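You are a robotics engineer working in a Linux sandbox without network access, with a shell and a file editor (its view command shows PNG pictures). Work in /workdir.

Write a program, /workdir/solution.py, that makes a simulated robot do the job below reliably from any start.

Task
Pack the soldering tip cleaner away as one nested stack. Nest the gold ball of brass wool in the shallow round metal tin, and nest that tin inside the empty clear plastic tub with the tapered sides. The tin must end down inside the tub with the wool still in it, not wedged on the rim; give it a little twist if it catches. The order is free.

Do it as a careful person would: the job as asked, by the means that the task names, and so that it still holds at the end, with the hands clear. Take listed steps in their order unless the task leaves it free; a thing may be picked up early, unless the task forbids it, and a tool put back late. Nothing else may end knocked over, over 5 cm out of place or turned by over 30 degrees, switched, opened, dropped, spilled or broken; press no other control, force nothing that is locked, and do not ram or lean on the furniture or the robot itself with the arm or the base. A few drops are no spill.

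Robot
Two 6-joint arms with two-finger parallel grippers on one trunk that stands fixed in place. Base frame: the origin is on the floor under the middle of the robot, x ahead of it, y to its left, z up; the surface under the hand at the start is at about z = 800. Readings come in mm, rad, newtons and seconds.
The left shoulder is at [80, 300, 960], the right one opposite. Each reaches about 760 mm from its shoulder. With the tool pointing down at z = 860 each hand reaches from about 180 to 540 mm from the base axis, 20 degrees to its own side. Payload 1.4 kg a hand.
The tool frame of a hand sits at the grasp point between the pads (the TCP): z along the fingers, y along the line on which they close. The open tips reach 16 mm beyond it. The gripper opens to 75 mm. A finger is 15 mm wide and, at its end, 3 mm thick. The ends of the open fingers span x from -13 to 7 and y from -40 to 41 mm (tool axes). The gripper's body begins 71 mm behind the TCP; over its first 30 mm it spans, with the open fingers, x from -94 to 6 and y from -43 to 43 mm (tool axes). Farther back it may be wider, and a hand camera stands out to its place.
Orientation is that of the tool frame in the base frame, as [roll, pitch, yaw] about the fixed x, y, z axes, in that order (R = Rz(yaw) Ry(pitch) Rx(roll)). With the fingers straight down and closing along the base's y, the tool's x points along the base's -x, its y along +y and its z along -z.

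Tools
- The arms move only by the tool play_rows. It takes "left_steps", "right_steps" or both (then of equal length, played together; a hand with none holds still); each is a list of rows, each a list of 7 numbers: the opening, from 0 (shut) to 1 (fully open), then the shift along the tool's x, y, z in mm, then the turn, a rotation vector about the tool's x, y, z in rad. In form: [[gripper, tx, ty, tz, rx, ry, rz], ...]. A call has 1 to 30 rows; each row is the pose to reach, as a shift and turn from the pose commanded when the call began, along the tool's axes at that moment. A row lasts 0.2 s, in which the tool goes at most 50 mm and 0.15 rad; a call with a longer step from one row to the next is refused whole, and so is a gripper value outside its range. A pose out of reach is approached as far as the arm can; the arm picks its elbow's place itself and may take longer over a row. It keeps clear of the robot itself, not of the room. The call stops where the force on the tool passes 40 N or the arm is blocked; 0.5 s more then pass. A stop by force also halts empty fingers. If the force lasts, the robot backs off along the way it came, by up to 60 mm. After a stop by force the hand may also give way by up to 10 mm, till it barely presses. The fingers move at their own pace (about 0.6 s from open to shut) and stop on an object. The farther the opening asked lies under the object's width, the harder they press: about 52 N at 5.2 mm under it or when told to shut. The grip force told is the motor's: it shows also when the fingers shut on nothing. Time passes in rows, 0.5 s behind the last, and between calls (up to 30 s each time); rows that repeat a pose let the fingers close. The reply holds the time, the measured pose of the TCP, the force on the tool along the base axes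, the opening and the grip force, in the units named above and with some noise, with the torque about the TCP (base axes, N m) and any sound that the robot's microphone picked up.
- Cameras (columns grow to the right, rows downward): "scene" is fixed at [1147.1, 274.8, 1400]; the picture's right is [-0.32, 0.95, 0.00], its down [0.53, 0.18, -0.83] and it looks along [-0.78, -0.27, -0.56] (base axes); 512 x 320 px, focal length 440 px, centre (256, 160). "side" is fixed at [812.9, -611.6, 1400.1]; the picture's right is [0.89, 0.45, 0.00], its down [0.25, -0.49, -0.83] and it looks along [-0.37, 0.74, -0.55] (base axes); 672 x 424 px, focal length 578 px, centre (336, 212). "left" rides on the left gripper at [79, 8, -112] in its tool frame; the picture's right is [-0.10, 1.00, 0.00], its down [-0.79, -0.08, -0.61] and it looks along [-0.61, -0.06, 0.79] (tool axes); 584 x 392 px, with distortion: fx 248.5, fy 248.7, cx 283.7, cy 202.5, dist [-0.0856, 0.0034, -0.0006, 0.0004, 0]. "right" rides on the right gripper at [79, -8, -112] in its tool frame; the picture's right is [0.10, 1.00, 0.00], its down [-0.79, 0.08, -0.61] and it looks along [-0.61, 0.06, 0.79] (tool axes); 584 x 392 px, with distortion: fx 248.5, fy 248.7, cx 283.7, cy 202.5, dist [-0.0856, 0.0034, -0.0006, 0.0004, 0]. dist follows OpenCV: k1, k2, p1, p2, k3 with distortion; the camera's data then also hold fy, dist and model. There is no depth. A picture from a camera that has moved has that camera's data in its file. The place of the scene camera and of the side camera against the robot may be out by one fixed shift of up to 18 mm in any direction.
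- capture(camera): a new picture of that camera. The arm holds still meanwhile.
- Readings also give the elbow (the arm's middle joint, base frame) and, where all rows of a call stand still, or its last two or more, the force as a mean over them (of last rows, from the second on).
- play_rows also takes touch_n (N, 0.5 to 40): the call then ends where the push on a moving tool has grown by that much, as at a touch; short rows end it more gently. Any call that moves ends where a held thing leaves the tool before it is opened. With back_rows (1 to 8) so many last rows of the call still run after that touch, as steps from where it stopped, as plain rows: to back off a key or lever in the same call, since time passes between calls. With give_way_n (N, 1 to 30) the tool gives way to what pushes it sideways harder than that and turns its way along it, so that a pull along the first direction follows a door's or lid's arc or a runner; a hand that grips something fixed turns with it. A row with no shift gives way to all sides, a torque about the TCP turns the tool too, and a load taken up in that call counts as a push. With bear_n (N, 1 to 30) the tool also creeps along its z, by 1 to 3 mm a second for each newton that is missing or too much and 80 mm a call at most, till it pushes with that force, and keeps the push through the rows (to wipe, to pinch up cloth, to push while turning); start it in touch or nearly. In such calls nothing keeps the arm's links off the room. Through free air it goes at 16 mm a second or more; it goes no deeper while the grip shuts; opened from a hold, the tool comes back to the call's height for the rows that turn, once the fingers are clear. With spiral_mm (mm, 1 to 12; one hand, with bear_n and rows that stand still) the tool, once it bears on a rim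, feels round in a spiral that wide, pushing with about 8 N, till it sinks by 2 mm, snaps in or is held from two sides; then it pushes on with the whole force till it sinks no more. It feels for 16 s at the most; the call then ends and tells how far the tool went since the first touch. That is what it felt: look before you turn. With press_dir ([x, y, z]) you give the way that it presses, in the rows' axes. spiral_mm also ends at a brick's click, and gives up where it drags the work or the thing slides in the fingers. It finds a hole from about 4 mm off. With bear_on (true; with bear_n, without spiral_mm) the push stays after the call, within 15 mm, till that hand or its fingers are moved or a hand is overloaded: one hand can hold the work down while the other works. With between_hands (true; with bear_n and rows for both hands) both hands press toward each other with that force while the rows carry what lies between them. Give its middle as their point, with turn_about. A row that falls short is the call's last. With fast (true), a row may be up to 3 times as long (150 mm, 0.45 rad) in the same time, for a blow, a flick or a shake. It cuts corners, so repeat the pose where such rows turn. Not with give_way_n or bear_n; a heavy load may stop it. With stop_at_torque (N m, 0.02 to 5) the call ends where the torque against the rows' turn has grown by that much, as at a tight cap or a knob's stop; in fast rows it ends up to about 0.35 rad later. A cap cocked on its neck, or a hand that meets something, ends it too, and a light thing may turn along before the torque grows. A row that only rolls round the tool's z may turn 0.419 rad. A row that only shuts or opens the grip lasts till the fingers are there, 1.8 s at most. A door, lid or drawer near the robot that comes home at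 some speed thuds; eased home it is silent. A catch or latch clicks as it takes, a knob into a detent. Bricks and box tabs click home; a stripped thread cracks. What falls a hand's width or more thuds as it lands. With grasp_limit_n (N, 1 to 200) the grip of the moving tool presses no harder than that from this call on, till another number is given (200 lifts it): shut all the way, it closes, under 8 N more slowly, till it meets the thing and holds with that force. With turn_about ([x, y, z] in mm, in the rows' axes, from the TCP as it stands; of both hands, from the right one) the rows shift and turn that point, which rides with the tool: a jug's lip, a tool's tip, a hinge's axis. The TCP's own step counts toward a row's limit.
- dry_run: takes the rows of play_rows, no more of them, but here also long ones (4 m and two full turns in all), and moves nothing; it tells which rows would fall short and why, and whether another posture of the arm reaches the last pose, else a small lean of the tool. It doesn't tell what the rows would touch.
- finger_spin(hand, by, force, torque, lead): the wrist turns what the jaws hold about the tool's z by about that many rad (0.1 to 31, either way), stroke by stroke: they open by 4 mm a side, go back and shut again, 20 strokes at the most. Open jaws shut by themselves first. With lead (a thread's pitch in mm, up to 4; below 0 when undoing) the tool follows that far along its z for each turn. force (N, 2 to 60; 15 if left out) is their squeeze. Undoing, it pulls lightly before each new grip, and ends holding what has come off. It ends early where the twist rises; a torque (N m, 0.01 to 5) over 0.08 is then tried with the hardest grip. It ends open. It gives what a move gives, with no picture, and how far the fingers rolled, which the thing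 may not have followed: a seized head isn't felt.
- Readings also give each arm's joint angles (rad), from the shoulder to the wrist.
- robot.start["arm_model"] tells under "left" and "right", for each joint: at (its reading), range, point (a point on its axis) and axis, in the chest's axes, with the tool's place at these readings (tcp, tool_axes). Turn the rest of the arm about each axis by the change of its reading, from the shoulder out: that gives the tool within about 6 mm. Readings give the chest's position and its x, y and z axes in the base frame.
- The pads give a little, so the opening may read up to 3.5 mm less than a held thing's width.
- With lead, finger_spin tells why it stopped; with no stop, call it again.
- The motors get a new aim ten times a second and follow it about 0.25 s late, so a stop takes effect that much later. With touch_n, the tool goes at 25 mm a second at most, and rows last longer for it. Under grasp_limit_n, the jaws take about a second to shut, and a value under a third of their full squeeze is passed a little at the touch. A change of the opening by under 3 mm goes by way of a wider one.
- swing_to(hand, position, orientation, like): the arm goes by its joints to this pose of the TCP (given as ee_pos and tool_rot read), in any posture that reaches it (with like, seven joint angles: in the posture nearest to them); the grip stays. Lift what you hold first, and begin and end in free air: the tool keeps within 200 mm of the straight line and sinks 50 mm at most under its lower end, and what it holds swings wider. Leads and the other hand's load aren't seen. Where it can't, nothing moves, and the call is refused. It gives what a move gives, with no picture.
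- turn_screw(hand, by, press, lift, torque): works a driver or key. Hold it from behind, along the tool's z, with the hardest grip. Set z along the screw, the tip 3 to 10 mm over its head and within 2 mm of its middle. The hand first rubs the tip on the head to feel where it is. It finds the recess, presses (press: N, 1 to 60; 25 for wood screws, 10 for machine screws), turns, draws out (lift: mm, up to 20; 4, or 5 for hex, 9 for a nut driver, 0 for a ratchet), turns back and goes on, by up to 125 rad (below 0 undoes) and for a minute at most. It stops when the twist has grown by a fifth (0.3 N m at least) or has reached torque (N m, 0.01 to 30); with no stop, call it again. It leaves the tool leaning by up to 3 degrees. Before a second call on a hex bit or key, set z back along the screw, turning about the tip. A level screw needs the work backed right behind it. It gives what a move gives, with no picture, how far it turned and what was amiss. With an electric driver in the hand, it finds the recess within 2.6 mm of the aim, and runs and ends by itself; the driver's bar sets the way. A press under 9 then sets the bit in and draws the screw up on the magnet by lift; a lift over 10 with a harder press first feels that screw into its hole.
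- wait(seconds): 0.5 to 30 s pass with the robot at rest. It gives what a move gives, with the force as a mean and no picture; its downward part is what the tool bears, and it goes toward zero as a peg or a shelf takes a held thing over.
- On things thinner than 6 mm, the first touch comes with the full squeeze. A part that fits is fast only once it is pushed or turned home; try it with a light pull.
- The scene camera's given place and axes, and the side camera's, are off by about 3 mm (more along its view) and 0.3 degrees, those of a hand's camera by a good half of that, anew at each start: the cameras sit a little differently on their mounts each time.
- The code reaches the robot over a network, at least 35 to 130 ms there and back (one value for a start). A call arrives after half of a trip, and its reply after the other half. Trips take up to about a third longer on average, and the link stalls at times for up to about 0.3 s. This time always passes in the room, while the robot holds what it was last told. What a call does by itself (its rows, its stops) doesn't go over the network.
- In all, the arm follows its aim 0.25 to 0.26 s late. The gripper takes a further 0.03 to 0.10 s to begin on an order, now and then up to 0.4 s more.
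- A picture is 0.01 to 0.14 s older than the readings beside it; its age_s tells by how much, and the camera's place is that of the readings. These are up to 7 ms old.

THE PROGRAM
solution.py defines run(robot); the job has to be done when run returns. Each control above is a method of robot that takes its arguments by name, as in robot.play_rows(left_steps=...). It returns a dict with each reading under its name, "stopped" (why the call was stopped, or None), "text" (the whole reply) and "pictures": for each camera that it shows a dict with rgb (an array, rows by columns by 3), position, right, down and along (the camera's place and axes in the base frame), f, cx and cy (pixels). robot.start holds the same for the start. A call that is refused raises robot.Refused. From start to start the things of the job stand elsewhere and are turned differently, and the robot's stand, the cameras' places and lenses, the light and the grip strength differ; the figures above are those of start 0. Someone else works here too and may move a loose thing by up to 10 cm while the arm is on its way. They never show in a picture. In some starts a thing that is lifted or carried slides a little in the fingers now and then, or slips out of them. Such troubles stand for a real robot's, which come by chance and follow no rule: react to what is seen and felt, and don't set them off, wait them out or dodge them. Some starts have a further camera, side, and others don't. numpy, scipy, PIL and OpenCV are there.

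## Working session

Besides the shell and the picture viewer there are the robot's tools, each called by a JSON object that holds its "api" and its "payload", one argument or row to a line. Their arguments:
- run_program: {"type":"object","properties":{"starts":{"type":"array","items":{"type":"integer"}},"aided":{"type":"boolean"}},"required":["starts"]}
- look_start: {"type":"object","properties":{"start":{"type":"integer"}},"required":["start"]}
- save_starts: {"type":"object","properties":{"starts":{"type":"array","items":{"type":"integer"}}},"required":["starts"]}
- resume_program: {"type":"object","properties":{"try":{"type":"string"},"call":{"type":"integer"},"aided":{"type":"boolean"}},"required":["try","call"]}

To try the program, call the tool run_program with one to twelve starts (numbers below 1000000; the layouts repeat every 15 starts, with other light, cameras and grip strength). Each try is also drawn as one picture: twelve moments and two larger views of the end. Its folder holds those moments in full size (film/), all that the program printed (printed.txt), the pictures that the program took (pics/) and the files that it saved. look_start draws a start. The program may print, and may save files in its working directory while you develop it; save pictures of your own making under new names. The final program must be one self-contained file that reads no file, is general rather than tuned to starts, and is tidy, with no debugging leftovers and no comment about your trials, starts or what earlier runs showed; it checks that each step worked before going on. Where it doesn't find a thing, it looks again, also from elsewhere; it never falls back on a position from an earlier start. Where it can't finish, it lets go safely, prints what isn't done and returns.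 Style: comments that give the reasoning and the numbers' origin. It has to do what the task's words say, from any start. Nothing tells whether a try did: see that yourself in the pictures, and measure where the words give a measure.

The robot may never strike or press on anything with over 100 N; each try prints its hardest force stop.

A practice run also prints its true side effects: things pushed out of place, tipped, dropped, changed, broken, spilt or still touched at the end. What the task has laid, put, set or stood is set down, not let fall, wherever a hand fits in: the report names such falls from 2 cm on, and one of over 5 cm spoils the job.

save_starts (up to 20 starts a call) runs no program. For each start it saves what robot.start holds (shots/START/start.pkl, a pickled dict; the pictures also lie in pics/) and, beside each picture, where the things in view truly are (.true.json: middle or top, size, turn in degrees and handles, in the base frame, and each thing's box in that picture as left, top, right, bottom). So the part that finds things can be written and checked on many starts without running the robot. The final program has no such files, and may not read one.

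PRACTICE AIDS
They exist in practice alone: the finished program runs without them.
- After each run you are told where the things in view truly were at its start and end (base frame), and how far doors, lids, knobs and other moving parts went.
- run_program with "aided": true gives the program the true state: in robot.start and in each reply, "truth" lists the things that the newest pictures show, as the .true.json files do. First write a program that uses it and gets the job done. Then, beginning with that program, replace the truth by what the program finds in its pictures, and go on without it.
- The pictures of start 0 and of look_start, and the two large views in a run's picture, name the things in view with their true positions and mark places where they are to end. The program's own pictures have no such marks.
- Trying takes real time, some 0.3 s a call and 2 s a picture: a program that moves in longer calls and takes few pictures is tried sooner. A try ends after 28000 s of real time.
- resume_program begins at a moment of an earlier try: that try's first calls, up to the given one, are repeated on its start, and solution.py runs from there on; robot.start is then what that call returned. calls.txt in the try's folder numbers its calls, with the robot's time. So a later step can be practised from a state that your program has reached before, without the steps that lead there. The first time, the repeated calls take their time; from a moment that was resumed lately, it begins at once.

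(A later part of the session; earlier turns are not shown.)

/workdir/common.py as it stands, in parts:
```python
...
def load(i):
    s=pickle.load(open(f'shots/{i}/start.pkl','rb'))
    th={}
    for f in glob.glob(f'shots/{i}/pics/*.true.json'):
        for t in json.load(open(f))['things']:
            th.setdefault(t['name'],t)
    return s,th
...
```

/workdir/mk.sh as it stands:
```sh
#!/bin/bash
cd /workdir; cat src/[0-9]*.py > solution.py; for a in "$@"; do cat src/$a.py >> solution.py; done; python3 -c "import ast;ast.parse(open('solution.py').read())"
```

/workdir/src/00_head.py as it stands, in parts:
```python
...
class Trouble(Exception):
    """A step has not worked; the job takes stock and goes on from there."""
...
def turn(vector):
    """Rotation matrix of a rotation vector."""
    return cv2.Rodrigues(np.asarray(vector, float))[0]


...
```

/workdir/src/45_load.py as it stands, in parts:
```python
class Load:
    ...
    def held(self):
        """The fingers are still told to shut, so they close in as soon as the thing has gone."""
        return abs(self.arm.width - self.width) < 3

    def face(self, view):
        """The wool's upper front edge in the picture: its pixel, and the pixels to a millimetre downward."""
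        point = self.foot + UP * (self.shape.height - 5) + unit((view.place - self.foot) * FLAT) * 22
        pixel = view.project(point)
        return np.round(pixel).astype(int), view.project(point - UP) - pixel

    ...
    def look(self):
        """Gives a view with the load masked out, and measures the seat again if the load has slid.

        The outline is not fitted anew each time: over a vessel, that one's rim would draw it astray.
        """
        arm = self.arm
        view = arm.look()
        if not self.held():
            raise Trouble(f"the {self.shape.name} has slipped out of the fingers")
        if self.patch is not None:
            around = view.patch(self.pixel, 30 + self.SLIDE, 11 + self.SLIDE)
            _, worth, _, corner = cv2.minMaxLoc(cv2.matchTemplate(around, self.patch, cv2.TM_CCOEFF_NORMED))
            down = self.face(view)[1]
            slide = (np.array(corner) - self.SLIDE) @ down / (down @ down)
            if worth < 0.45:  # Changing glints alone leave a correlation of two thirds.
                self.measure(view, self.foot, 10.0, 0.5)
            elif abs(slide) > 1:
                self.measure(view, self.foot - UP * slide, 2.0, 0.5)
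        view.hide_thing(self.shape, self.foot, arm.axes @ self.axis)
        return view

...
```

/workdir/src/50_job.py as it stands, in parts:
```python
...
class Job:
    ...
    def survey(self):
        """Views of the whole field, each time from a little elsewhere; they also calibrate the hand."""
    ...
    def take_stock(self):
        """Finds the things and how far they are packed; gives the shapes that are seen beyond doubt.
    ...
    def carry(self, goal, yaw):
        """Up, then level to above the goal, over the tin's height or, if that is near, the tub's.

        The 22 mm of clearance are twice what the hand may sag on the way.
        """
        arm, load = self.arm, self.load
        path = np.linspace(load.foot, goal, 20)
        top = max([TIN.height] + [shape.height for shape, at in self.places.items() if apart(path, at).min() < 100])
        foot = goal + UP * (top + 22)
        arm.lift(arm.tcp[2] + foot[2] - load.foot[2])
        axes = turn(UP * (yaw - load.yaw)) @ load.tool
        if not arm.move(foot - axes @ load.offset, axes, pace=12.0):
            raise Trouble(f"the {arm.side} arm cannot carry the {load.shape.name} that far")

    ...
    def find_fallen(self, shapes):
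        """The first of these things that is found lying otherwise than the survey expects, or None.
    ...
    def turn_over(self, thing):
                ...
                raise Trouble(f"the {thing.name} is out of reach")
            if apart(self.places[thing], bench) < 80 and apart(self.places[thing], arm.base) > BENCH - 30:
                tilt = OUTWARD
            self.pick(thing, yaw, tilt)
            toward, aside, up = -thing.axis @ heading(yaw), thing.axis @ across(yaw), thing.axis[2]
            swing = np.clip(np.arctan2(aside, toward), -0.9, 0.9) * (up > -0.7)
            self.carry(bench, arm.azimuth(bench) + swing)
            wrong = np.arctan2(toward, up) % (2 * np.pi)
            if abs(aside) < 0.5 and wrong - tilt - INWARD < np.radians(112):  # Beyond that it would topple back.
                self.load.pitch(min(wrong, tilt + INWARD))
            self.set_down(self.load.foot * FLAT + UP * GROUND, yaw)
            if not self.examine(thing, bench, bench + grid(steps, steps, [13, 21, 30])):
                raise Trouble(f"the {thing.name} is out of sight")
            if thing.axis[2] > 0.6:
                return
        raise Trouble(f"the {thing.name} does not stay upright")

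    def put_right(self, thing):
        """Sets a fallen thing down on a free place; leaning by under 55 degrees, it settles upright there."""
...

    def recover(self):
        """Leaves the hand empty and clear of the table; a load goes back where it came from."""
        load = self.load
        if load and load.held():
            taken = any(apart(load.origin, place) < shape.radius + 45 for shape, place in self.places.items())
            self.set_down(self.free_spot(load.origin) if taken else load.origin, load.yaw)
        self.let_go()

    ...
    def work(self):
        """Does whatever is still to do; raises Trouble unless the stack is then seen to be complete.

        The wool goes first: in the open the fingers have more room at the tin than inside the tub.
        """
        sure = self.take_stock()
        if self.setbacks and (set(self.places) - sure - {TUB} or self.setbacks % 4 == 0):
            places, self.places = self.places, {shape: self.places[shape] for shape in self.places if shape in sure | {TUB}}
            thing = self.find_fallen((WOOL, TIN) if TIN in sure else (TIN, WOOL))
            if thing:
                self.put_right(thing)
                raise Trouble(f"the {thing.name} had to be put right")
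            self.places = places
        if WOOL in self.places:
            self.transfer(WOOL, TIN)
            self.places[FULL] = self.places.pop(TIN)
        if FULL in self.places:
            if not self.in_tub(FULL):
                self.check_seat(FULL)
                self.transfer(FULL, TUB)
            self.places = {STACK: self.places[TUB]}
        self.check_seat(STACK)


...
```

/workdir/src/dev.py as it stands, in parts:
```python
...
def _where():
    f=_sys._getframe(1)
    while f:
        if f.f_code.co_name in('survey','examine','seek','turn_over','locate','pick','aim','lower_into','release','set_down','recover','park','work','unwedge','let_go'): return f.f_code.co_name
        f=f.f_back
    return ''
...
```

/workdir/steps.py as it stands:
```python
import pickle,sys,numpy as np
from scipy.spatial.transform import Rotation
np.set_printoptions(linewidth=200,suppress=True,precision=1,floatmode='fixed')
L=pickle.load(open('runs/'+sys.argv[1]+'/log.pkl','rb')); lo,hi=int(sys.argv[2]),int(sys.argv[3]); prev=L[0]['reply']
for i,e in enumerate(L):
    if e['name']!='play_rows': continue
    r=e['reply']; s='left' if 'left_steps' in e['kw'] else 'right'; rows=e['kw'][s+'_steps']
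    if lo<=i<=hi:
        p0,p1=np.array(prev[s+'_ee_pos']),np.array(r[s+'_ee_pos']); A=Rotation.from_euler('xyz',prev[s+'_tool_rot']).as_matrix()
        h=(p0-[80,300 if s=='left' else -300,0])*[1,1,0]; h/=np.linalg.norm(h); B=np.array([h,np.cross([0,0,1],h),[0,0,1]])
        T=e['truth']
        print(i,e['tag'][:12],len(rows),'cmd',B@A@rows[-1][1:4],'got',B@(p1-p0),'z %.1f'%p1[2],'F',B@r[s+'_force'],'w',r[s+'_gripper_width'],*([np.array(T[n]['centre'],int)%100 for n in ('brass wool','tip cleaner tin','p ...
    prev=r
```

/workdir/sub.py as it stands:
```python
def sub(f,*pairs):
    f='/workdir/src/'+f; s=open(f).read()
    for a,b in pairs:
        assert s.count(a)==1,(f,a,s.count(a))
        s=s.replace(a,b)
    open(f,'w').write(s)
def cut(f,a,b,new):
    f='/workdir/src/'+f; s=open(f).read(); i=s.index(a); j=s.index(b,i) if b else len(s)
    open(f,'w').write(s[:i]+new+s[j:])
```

{"api": "resume_program", "payload": {
  "try": "028_start29",
  "call": 111,
  "aided": true
}}

```text
start 29: the program ran to its end; ended at 1071 s after 579 calls; force stops 0; side effects: none; picture: runs/047_start29/film.png
truly, at the start (base frame, mm): brass wool middle [631.0, -62.0, 813.0], turned -2.0 degrees; tip cleaner tin middle [618.0, 49.0, 812.0], turned -91.0 degrees; plastic tub middle [642.0, 173.0, 824.0], turned -137.0 degrees; cleaning brush middle [515.0, -330.0, 817.0], turned -78.0 degrees; rechargeable battery middle [508.0, 376.0, 828.0], turned -15.0 degrees; repair form pad middle [529.0, 276.0, 803.0], turned -97.0 degrees; rechargeable battery middle [510.0, 398.0, 828.0], turned -38.0 degrees; cross-head terminal screw middle [523.0, -206.0, 828.0], turned to 0.0 degrees (shut 0.0, open 340.0); rechargeable battery middle [511.0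, 419.0, 828.0], turned -61.0 degrees; terminal block middle [525.0, -190.0, 813.0], turned -97.0 degrees; battery rack middle [512.0, 430.0, 808.0], turned -94.0 degrees; slotted terminal screw middle [527.0, -174.0, 828.0], turned to 0.0 degrees (shut 0.0, open 340.0); rechargeable battery middle [513.0, 441.0, 828.0], turned -84.0 degrees; rechargeable battery middle [514.0, 462.0, 828.0], turned -107.0 degrees; lid middle [610.0, -300.0, 847.0], turned -120.0 degrees; flux jar middle [610.0, -300.0, 825.0], turned -120.0 degrees
truly, at the end (base frame, mm): brass wool middle [636.0, 172.0, 821.0], turned -14.0 degrees; tip cleaner tin middle [636.0, 172.0, 816.0], turned 137.0 degrees; plastic tub middle [640.0, 172.0, 824.0], turned -138.0 degrees; cleaning brush middle [515.0, -330.0, 817.0], turned -78.0 degrees; rechargeable battery middle [508.0, 376.0, 828.0], turned -15.0 degrees; repair form pad middle [529.0, 276.0, 803.0], turned -97.0 degrees; rechargeable battery middle [510.0, 398.0, 828.0], turned -38.0 degrees; cross-head terminal screw middle [523.0, -206.0, 828.0], turned to 0.0 degrees (shut 0.0, open 340.0); rechargeable battery middle [511.0, 419.0, 828.0], turned -61.0 degrees; terminal block middle [525.0, -190.0, 813.0], turned -97.0 degrees; slotted terminal screw middle [527.0, -174.0, 828.0], turned to 0.0 degrees (shut 0.0, open 340.0); battery rack middle [512.0, 430.0, 808.0], turned -94.0 degrees; rechargeable battery middle [513.0, 441.0, 828.0], turned -84.0 degrees; rechargeable battery middle [514.0, 462.0, 828.0], turned -107.0 degrees; lid middle [610.0, -300.0, 847.0], turned -120.0 degrees; flux jar middle [610.0, -300.0, 825.0], turned -120.0 degrees
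truly, parts that move: cross-head terminal screw turns from 0 (shut) to 340 (open) degrees: 0 at the start, 0 to 0 on the way, 0 at the end; slotted terminal screw turns from 0 (shut) to 340 (open) degrees: 0 at the start, 0 to 0 on the way, 0 at the end; pouch zip slides from 0 (shut) to 110 (open) mm: 0 at the start, 0 to 0 on the way, 0 at the end; bit case latch turns from 0 (shut) to 75 (open) degrees: 0 at the start, 0 to 0 on the way, 0 at the end; tool pouch lid turns from 0 (shut) to 160 (open) degrees: -0 at the start, -0 to -0 on the way, -0 at the end; bit case lid turns from 0 (shut) to 150 (open) degrees: -0 at the start, -0 to -0 on the way, -0 at the end; spares drawer slides from 0 (shut) to 300 (open) mm: 0 at the start, 0 to 0 on the way, 0 at the end; tool drawer slides from 0 (shut) to 300 (open) mm: 0 at the start, 0 to 0 on the way, 0 at the end
T: resumed
T: the fallen tin had to be put right
T: the fallen wool had to be put right
The wool is in the tin, and the tin is in the tub.
```

{"api": "resume_program", "payload": {
  "try": "027_start52",
  "call": 95,
  "aided": true
}}

```text
start 52: the program ran to its end; ended at 781 s after 356 calls; force stops 0; side effects: none; picture: runs/048_start52/film.png
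truly, at the start (base frame, mm): brass wool middle [673.0, -79.0, 813.0], turned -95.0 degrees; tip cleaner tin middle [630.0, 43.0, 812.0], turned -91.0 degrees; plastic tub middle [642.0, 173.0, 824.0], turned -137.0 degrees; cleaning brush middle [515.0, -330.0, 817.0], turned -78.0 degrees; rechargeable battery middle [508.0, 376.0, 828.0], turned -15.0 degrees; repair form pad middle [529.0, 276.0, 803.0], turned -97.0 degrees; rechargeable battery middle [510.0, 398.0, 828.0], turned -38.0 degrees; cross-head terminal screw middle [523.0, -206.0, 828.0], turned to 0.0 degrees (shut 0.0, open 340.0); rechargeable battery middle [511.0, 419.0, 828.0], turned -61.0 degrees; terminal block middle [525.0, -190.0, 813.0], turned -97.0 degrees; battery rack middle [512.0, 430.0, 808.0], turned -94.0 degrees; rechargeable battery middle [513.0, 441.0, 828.0], turned -84.0 degrees; slotted terminal screw middle [527.0, -174.0, 828.0], turned to 0.0 degrees (shut 0.0, open 340.0); rechargeable battery middle [514.0, 462.0, 828.0], turned -107.0 degrees; lid middle [610.0, -300.0, 847.0], turned -120.0 degrees; flux jar middle [610.0, -300.0, 825.0], turned -120.0 degrees
truly, at the end (base frame, mm): brass wool middle [641.0, 178.0, 821.0], turned -42.0 degrees; tip cleaner tin middle [641.0, 177.0, 816.0], turned -73.0 degrees; plastic tub middle [642.0, 176.0, 824.0], turned -137.0 degrees; cleaning brush middle [515.0, -330.0, 817.0], turned -78.0 degrees; rechargeable battery middle [508.0, 376.0, 828.0], turned -15.0 degrees; repair form pad middle [529.0, 276.0, 803.0], turned -97.0 degrees; rechargeable battery middle [510.0, 398.0, 828.0], turned -38.0 degrees; cross-head terminal screw middle [523.0, -206.0, 828.0], turned to 0.0 degrees (shut 0.0, open 340.0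); rechargeable battery middle [511.0, 419.0, 828.0], turned -61.0 degrees; terminal block middle [525.0, -190.0, 813.0], turned -97.0 degrees; slotted terminal screw middle [527.0, -174.0, 828.0], turned to 0.0 degrees (shut 0.0, open 340.0); battery rack middle [512.0, 430.0, 808.0], turned -94.0 degrees; rechargeable battery middle [513.0, 441.0, 828.0], turned -84.0 degrees; rechargeable battery middle [514.0, 462.0, 828.0], turned -107.0 degrees; lid middle [610.0, -300.0, 847.0], turned -120.0 degrees; flux jar middle [610.0, -300.0, 825.0], turned -120.0 degrees
truly, parts that move: cross-head terminal screw turns from 0 (shut) to 340 (open) degrees: 0 at the start, 0 to 0 on the way, 0 at the end; slotted terminal screw turns from 0 (shut) to 340 (open) degrees: 0 at the start, 0 to 0 on the way, 0 at the end; pouch zip slides from 0 (shut) to 110 (open) mm: 0 at the start, 0 to 0 on the way, 0 at the end; tool pouch lid turns from 0 (shut) to 160 (open) degrees: -0 at the start, -0 to -0 on the way, -0 at the end; bit case lid turns from 0 (shut) to 150 (open) degrees: -0 at the start, -0 to -0 on the way, -0 at the end; bit case latch turns from 0 (shut) to 75 (open) degrees: 0 at the start, 0 to 0 on the way, 0 at the end
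T: resumed
T: the fallen tin had to be put right
T: the left arm was stopped: stopped in row 10 (left hand): the held thin
T: the wool was not down in the tin
T: the fallen wool had to be put right
The wool is in the tin, and the tin is in the tub.
```

```bash
cd /workdir && for r in 046 048; do grep -v "match\|search\|aimed\|mount\|sunk\|fit" runs/$r*/notes.txt | cut -c1-175 | sed 's/tub6[34].*//; s/tips up.* w / w /'; echo; done
```

```text
1 TROUBLE  resumed ool613,3,813/180 tin613,3,817/180 
22 STOCK ['full', 'tub']
26 FIND seek tin* 5184 0.23 [ 3.  4. -1.] tilt 179 az 11
35 FIND examine tin* 3014 0.30 [ 9. -5. -1.] tilt 177 az -63
60 PICKED tin* left tilt 45 skew 0.0  w 59.1 ool613,3,813/180 tin613,3,817/180 
76 SET DOWN ool610,4,813/180 tin325,140,812/180 
84 FIND examine tin* 4923 0.28 [ 8. -6. -2.] tilt 179 az 12
104 PICKED tin* left tilt 52 skew 0.0  w 58.4 ool610,4,813/180 tin326,140,813/180 
108 PITCH 76 [ 0. -5. -8.] tilt 107 az 148 ool610,4,813/180 tin336,133,873/106 
118 SET DOWN ool610,4,813/180 tin343,127,830/90 
126 FIND examine tin* 4923 0.23 [ 4. -5. -0.] tilt 91 az 146
151 PICKED tin* left tilt 52 skew -0.0  w 58.4 ool610,4,813/180 tin343,127,830/90 
155 PITCH 76 [ 1. -3.  1.] tilt 16 az 140 ool610,4,813/180 tin332,130,877/20 
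174 SET DOWN ool610,4,813/180 tin332,133,812/0 
182 FIND examine tin* 4923 0.26 [ 5. -5. -1.] tilt 0 az -158
202 PICKED tin* left tilt 30 skew 0.0  w 57.7 ool610,4,813/180 tin332,133,813/0 
226 SET DOWN ool610,4,813/180 tin457,61,812/0 
226 TROUBLE work the fallen tin had to be put right ool610,4,813/180 tin457,61,812/0 
236 STOCK ['full', 'tub']
242 TROUBLE locate the tin with the wool is out of sight ool610,4,813/180 tin457,61,812/0 
264 STOCK ['wool', 'tin', 'tub']
268 FIND seek wool* 11922 0.20 [-1.  0. -1.] tilt 178 az 44
277 FIND examine wool* 5851 0.21 [ 6. -5. -2.] tilt 179 az -67
300 PICKED wool* left tilt 46 skew -0.4  w 48.3 ool609,3,813/180 tin457,61,812/0 
304 PITCH 70 [-2. -1. -2.] tilt 112 az 145 ool328,120,864/112 tin457,61,812/0 
315 SET DOWN ool297,146,813/180 tin457,61,812/0 
323 FIND examine wool* 4923 0.22 [ 1. -5. -2.] tilt 179 az -58
344 PICKED wool* left tilt 30 skew -0.4  w 48.3 ool296,145,813/180 tin457,61,812/0 
359 SET DOWN ool319,125,813/180 tin457,61,812/0 
367 FIND examine wool* 4923 0.22 [ 2. -5. -3.] tilt 179 az -58
387 PICKED wool* left tilt 52 skew -0.4  w 49.0 ool317,124,813/180 tin457,61,812/0 
391 PITCH 76 [-0. -2. -1.] tilt 106 az 146 ool326,119,866/105 tin457,61,812/0 
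402 SET DOWN ool330,113,825/85 tin457,61,812/0 
410 FIND examine wool* 4923 0.20 [-7.  1.  3.] tilt 52 az 148
439 PICKED wool* left tilt 30 skew -0.0  w 50.0 ool331,113,825/85 tin457,61,812/0 
463 SET DOWN ool427,-48,825/85 tin457,61,812/0 
463 TROUBLE work the fallen wool had to be put right ool427,-48,825/85 tin457,61,812/0 
485 STOCK ['wool', 'tin', 'tub']
489 FIND seek wool* 14906 0.22 [2. 3. 3.] tilt 81 az 124
498 FIND examine wool* 7151 0.21 [-3. -1.  5.] tilt 84 az 122
534 PICKED wool* left tilt 30 skew -0.2  w 47.6 ool429,-48,825/85 tin457,61,812/0 
537 PITCH 54 [ 1. -3. 17.] tilt 36 az 146 ool335,131,860/38 tin457,61,812/0 
548 TROUBLE set_down the left arm was stopped: stopped in row 2 (left hand): the held thing left the tool; the  ool315,143,813/0 tin457,61,812/0 
571 STOCK ['wool', 'tin', 'tub']
575 FIND seek wool* 15706 0.09 [ 204. -147.    6.] tilt 1 az 5
584 FIND examine wool* 7869 0.10 [ 196. -149.   10.] tilt 28 az 21
596 FIND examine wool* 4797 0.25 [ 2. -4. 11.] tilt 29 az 179
624 PICKED wool* left tilt 30 skew 0.4  w 49.3 ool315,146,813/0 tin457,61,812/0 
642 SET DOWN ool447,-67,813/0 tin457,61,812/0 
642 TROUBLE work the fallen wool had to be put right ool447,-67,813/0 tin457,61,812/0 
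652 STOCK ['wool', 'tin', 'tub']
676 PICKED wool left tilt 30 skew 0.4  w 49.7 ool447,-67,813/0 tin457,61,812/0 
696 RELEASED ool456,60,817/0 tin457,61,812/0 
698 seated True ool456,60,817/0 tin457,61,812/0 
721 PICKED full left tilt 45 skew 0.4  w 58.4 ool456,60,817/0 tin457,60,812/0 
744 RELEASED ool642,129,821/0 tin642,129,816/0 
746 seated True ool642,129,821/0 tin642,129,816/0 
751 END ool642,129,821/0 tin642,129,816/0 

1 TROUBLE  resumed ool635,143,864/0 tin635,142,860/0 
22 STOCK ['full', 'tub']
26 FIND seek tin* 13623 0.17 [ 7.  4. -1.] tilt 176 az -140
35 FIND examine tin* 7252 0.21 [ 5. -0.  1.] tilt 2 az 178
54 PICKED tin* left tilt 42 skew 0.0  w 58.4 ool635,144,864/0 tin635,144,860/0 
86 SET DOWN ool461,110,817/0 tin461,110,812/0 
86 TROUBLE work the fallen tin had to be put right ool461,110,817/0 tin461,110,812/0 
96 STOCK ['full', 'tub']
98 seated True ool461,110,817/0 tin461,110,812/0 
123 PICKED full left tilt 42 skew 0.4  w 59.0 ool462,109,817/0 tin462,108,813/0 
125 TROUBLE aim the left arm was stopped: stopped in row 10 (left hand): the held thing left the tool; the ool459,114,828/22 tin459,114,812/0 
135 STOCK ['full', 'tub']
137 seated False ool459,114,828/22 tin459,114,812/0 
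170 SET DOWN ool458,113,817/0 tin458,114,812/0 
170 TROUBLE work the wool was not down in the tin ool458,113,817/0 tin458,114,812/0 
192 STOCK ['full', 'tub']
196 FIND seek tin* 16549 0.23 [4. 2. 3.] tilt 3 az -123
205 FIND examine tin* 4789 0.22 [ 3. -3. -1.] tilt 3 az 134
205 FIND seek wool* 16549 0.17 [-2. -3. -3.] tilt 3 az 18
213 FIND examine wool* 4770 0.20 [ 1.  1. 12.] tilt 34 az 145
245 PICKED wool* left tilt 30 skew -0.2  w 58.1 ool459,115,817/0 tin459,115,813/0 
271 SET DOWN ool440,-3,817/0 tin440,-3,812/0 
271 TROUBLE work the fallen wool had to be put right ool440,-3,817/0 tin440,-3,812/0 
293 STOCK ['full', 'tub']
295 seated True ool440,-3,817/0 tin440,-3,812/0 
323 PICKED full left tilt 41 skew 0.0  w 59.3 ool441,-1,817/0 tin441,-1,813/0 
349 RELEASED ool641,178,821/0 tin641,177,816/0 
351 seated True ool641,178,821/0 tin641,177,816/0 
356 END ool641,178,821/0 tin641,177,816/0 
```

```bash
cd /workdir && grep "search" runs/048*/notes.txt | grep "full\|wool\| tin" | awk '{printf "%s:%s=%s ", $1,$4,$5} END{print ""}'; python3 steps.py 048_start52 138 170 x | cut -c1-150; grep "fit" runs/048*/notes.txt | awk '$1>135 && $1<172'
```

```text
11:wool=0.09 11:tin=0.15 11:full=0.08 22:wool=0.1 22:tin=0.15 22:full=0.09 96:wool=0.08 96:tin=0.16 96:full=0.22 135:wool=0.11 135:tin=0.14 135:full=0.15 180:wool=0.07 180:tin=0.15 180:full=0.08 192:wool=0.23 192:tin=0.15 192:full=0.19 281:wool=0.09 281:tin=0.18 281:full=0.13 293:wool=0.16 293:tin=0.13 293:full=0.26 
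138 locate 2 cmd [  3.4  -3.8 -10.1] got [ 0.9 -2.7 -5.9] z 941.2 F [-0.5  0.5  1.5] w 75.0 [59 14 28] [59 14 12] [42 74 24]
140 unwedge 3 cmd [0.0 0.0 0.0] got [ 0.0  0.0 -0.1] z 941.1 F [-0.3  0.6  0.8] w 75.0 [59 14 28] [59 14 12] [42 74 24]
141 unwedge 7 cmd [ 81.8  -0.8 -36.5] got [ 81.1  -0.5 -39.1] z 902.0 F [-3.8 -0.9 -0.2] w 75.0 [59 14 28] [59 14 12] [42 74 24]
142 unwedge 2 cmd [-0.6 -3.6 -5.0] got [-0.7 -1.9 -5.3] z 896.7 F [-3.8 -0.3  0.2] w 75.0 [59 14 28] [59 14 12] [42 74 24]
143 unwedge 2 cmd [-0.8 -0.1 -5.2] got [-1.2 -0.9 -5.1] z 891.6 F [-2.8  0.6  0.9] w 75.0 [59 14 28] [59 14 12] [42 74 24]
144 unwedge 2 cmd [ 1.7  0.1 -4.7] got [ 1.8  0.2 -3.8] z 887.8 F [-1.0 -0.6  1.0] w 75.0 [59 14 28] [59 14 12] [42 74 24]
145 unwedge 2 cmd [-0.9 -0.1 -5.1] got [-0.8 -0.5 -5.3] z 882.5 F [-3.9 -0.9  0.3] w 75.0 [59 14 28] [59 14 12] [42 74 24]
146 unwedge 2 cmd [-1.0 -0.1 -5.3] got [-1.1 -0.3 -4.9] z 877.6 F [-1.3  0.0  0.4] w 75.0 [59 14 28] [59 14 12] [42 74 24]
147 unwedge 2 cmd [ 0.8  2.0 -5.0] got [ 0.8  1.4 -4.0] z 873.6 F [-4.0 -1.2  1.2] w 75.0 [59 14 28] [59 14 12] [42 74 24]
148 unwedge 2 cmd [ 0.1 -0.0 -5.0] got [ 1.4 -0.3 -4.6] z 869.0 F [-0.3 -2.1  1.8] w 75.0 [59 14 28] [59 14 12] [42 74 24]
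149 unwedge 2 cmd [-1.1 -0.1 -5.1] got [-3.0  0.9 -7.6] z 861.4 F [ 1.2 -0.2  0.1] w 75.0 [59 14 28] [59 14 12] [42 74 24]
150 unwedge 2 cmd [ 1.5 -0.9 -4.7] got [ 2.6 -1.4 -1.8] z 859.6 F [-0.9  0.5  1.3] w 75.0 [59 14 28] [59 14 12] [42 74 24]
151 unwedge 2 cmd [-1.0 -0.1 -4.1] got [-1.2 -0.1 -4.9] z 854.7 F [-0.8  0.4  1.5] w 75.0 [59 14 28] [59 14 12] [42 74 24]
152 unwedge 2 cmd [-0.6 -0.0 -2.3] got [-1.5 -0.4 -3.5] z 851.2 F [-3.6 -0.0  0.5] w 75.0 [59 14 28] [59 14 12] [42 74 24]
153 unwedge 2 cmd [ 1.6  0.1 -2.0] got [ 2.2 -0.1 -0.8] z 850.4 F [-2.5 -0.0  1.6] w 75.0 [59 14 28] [59 14 12] [42 74 24]
154 unwedge 3 cmd [0.0 0.0 0.0] got [ 0.1 -0.3 -1.1] z 849.3 F [-1.4 -0.1 -0.3] w 49.1 [58 13 17] [58 14 12] [42 74 24]
155 set_down 8 cmd [ 0.8  0.3 60.7] got [ 2.1  1.2 52.5] z 901.8 F [ 3.0  0.5 -0.7] w 45.0 [58 13 17] [58 14 12] [42 74 24]
156 set_down 21 cmd [  83.4 -197.6  -13.6] got [  81.9 -196.1   -4.3] z 897.5 F [-8.4  1.8 -2.2] w 45.0 [58 13 17] [58 14 12] [42 74 24]
157 set_down 2 cmd [ 4.7  0.3 -4.4] got [ 5.5 -0.1 -5.3] z 892.2 F [-3.8 -0.3 -0.4] w 45.0 [58 13 17] [58 14 12] [42 74 24]
158 set_down 2 cmd [-6.6 -0.4 -6.2] got [-6.3 -0.6 -6.1] z 886.1 F [9.1 1.2 1.5] w 45.0 [58 13 17] [58 14 12] [42 74 24]
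159 set_down 2 cmd [ 0.7  0.0 -5.6] got [ 0.3 -0.7 -1.5] z 884.6 F [-3.5  0.9  1.2] w 45.0 [58 13 17] [58 14 12] [42 74 24]
160 set_down 2 cmd [ 2.9  0.2 -5.0] got [ 2.2 -0.1 -7.7] z 876.9 F [-5.3 -0.6  0.0] w 45.0 [58 13 17] [58 14 12] [42 74 24]
161 set_down 2 cmd [ 1.1  2.0 -5.0] got [ 0.9  1.3 -5.9] z 871.0 F [-0.8 -0.9  0.5] w 45.0 [58 13 17] [58 14 12] [42 74 24]
162 set_down 2 cmd [ 0.5  0.0 -5.0] got [ 1.4  0.6 -2.7] z 868.3 F [2.5 0.2 2.3] w 45.0 [58 13 17] [58 14 12] [42 74 24]
163 set_down 2 cmd [-0.9 -0.1 -5.1] got [-1.0 -0.3 -6.7] z 861.6 F [-4.3 -0.9  0.4] w 45.0 [58 13 17] [58 14 12] [42 74 24]
164 set_down 2 cmd [ 0.2  0.0 -5.0] got [ 0.8  0.5 -4.9] z 856.7 F [-9.5 -0.5 -1.0] w 45.0 [58 13 17] [58 14 12] [42 74 24]
165 set_down 2 cmd [-1.0 -1.8 -5.1] got [-0.9 -0.8 -5.9] z 850.8 F [-1.3  0.0  0.3] w 45.0 [58 13 17] [58 14 12] [42 74 24]
166 set_down 2 cmd [-0.7 -0.0 -3.2] got [-0.3 -0.6 -0.4] z 850.4 F [-3.2 -0.6  0.6] w 45.0 [58 13 17] [58 14 12] [42 74 24]
167 set_down 2 cmd [-0.7 -0.0 -3.1] got [-3.2 -0.3 -6.3] z 844.1 F [-10.0  -0.3  -0.8] w 45.0 [58 13 17] [58 14 12] [42 74 24]
168 set_down 3 cmd [0.0 0.0 0.0] got [1.5 0.0 0.7] z 844.8 F [-8.4  0.3 -0.5] w 75.0 [58 13 17] [58 14 12] [42 74 24]
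169 set_down 7 cmd [-4.9 -0.3 50.7] got [-6.9  0.3 37.4] z 882.2 F [ 3.2  0.1 -1.2] w 75.0 [58 13 17] [58 14 12] [42 74 24]
170 set_down 3 cmd [ 0.1  0.0 10.5] got [ 0.0 -0.4  8.9] z 891.1 F [ 3.8  0.8 -1.8] w 75.0 [58 13 17] [58 14 12] [42 74 24]
137    fit locate full [-2.4  1.6  0.5] [-0.7 -0.6] 0.3 0.9
139    fit locate full [-4.3  1.7  2. ] [-0.2  0.3] 0.3 0.94
```

```bash
cd /workdir && python3 - <<'E'
from sub import *
sub('50_job.py',
('np.radians(112):  # Beyond that it would topple back.','np.radians(109):  # Else it topples back.'),
('''            if thing.axis[2] > 0.6:
                return''','''            if thing.axis[2] > 0.8:
                return'''),
('''        axes = turn(UP * (yaw - load.yaw)) @ load.tool
''','''        load.check()
        axes = turn(UP * (yaw - load.yaw)) @ load.tool
'''))
cut('50_job.py','        sure = self.take_stock()','        if WOOL in self.places:','''        sure = self.take_stock()
        if self.setbacks:
            self.mend(sure)
''')
sub('50_job.py',('''    def recover(self):''','''    def mend(self, sure):
        """Puts a fallen thing right, if there is one; the table must then be surveyed anew.

        It is sought when the wool or the tin is in doubt, and also at every fourth setback, as a thing
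        that lies only a little aslant can pass the survey.
        """
        places = self.places
        if set(places) - sure - {TUB, STACK} or (self.setbacks % 4 == 0 and STACK not in sure):
            self.places = {shape: places[shape] for shape in places if shape in sure | {TUB}}
            thing = self.find_fallen((WOOL, TIN) if TIN in sure else (TIN, WOOL))
            if thing:
                self.put_right(thing)
                raise Trouble(f"the {thing.name} had to be put right")
            self.places = places

    def recover(self):'''))
sub('45_load.py',('''        if not self.held():
            raise Trouble(f"the {self.shape.name} has slipped out of the fingers")
''','''        self.check()
'''),('''    def face(self, view):''','''    def check(self):
        if not self.held():
            raise Trouble(f"the {self.shape.name} has slipped out of the fingers")

    def face(self, view):'''))
sub('dev.py',("'unwedge','let_go'","'unwedge','let_go','mend'"))
E
./mk.sh dev; awk 'length>120{print FILENAME": "FNR": "length}' src/[0-9]*.py
```

```text
src/50_job.py: 246: 124
```

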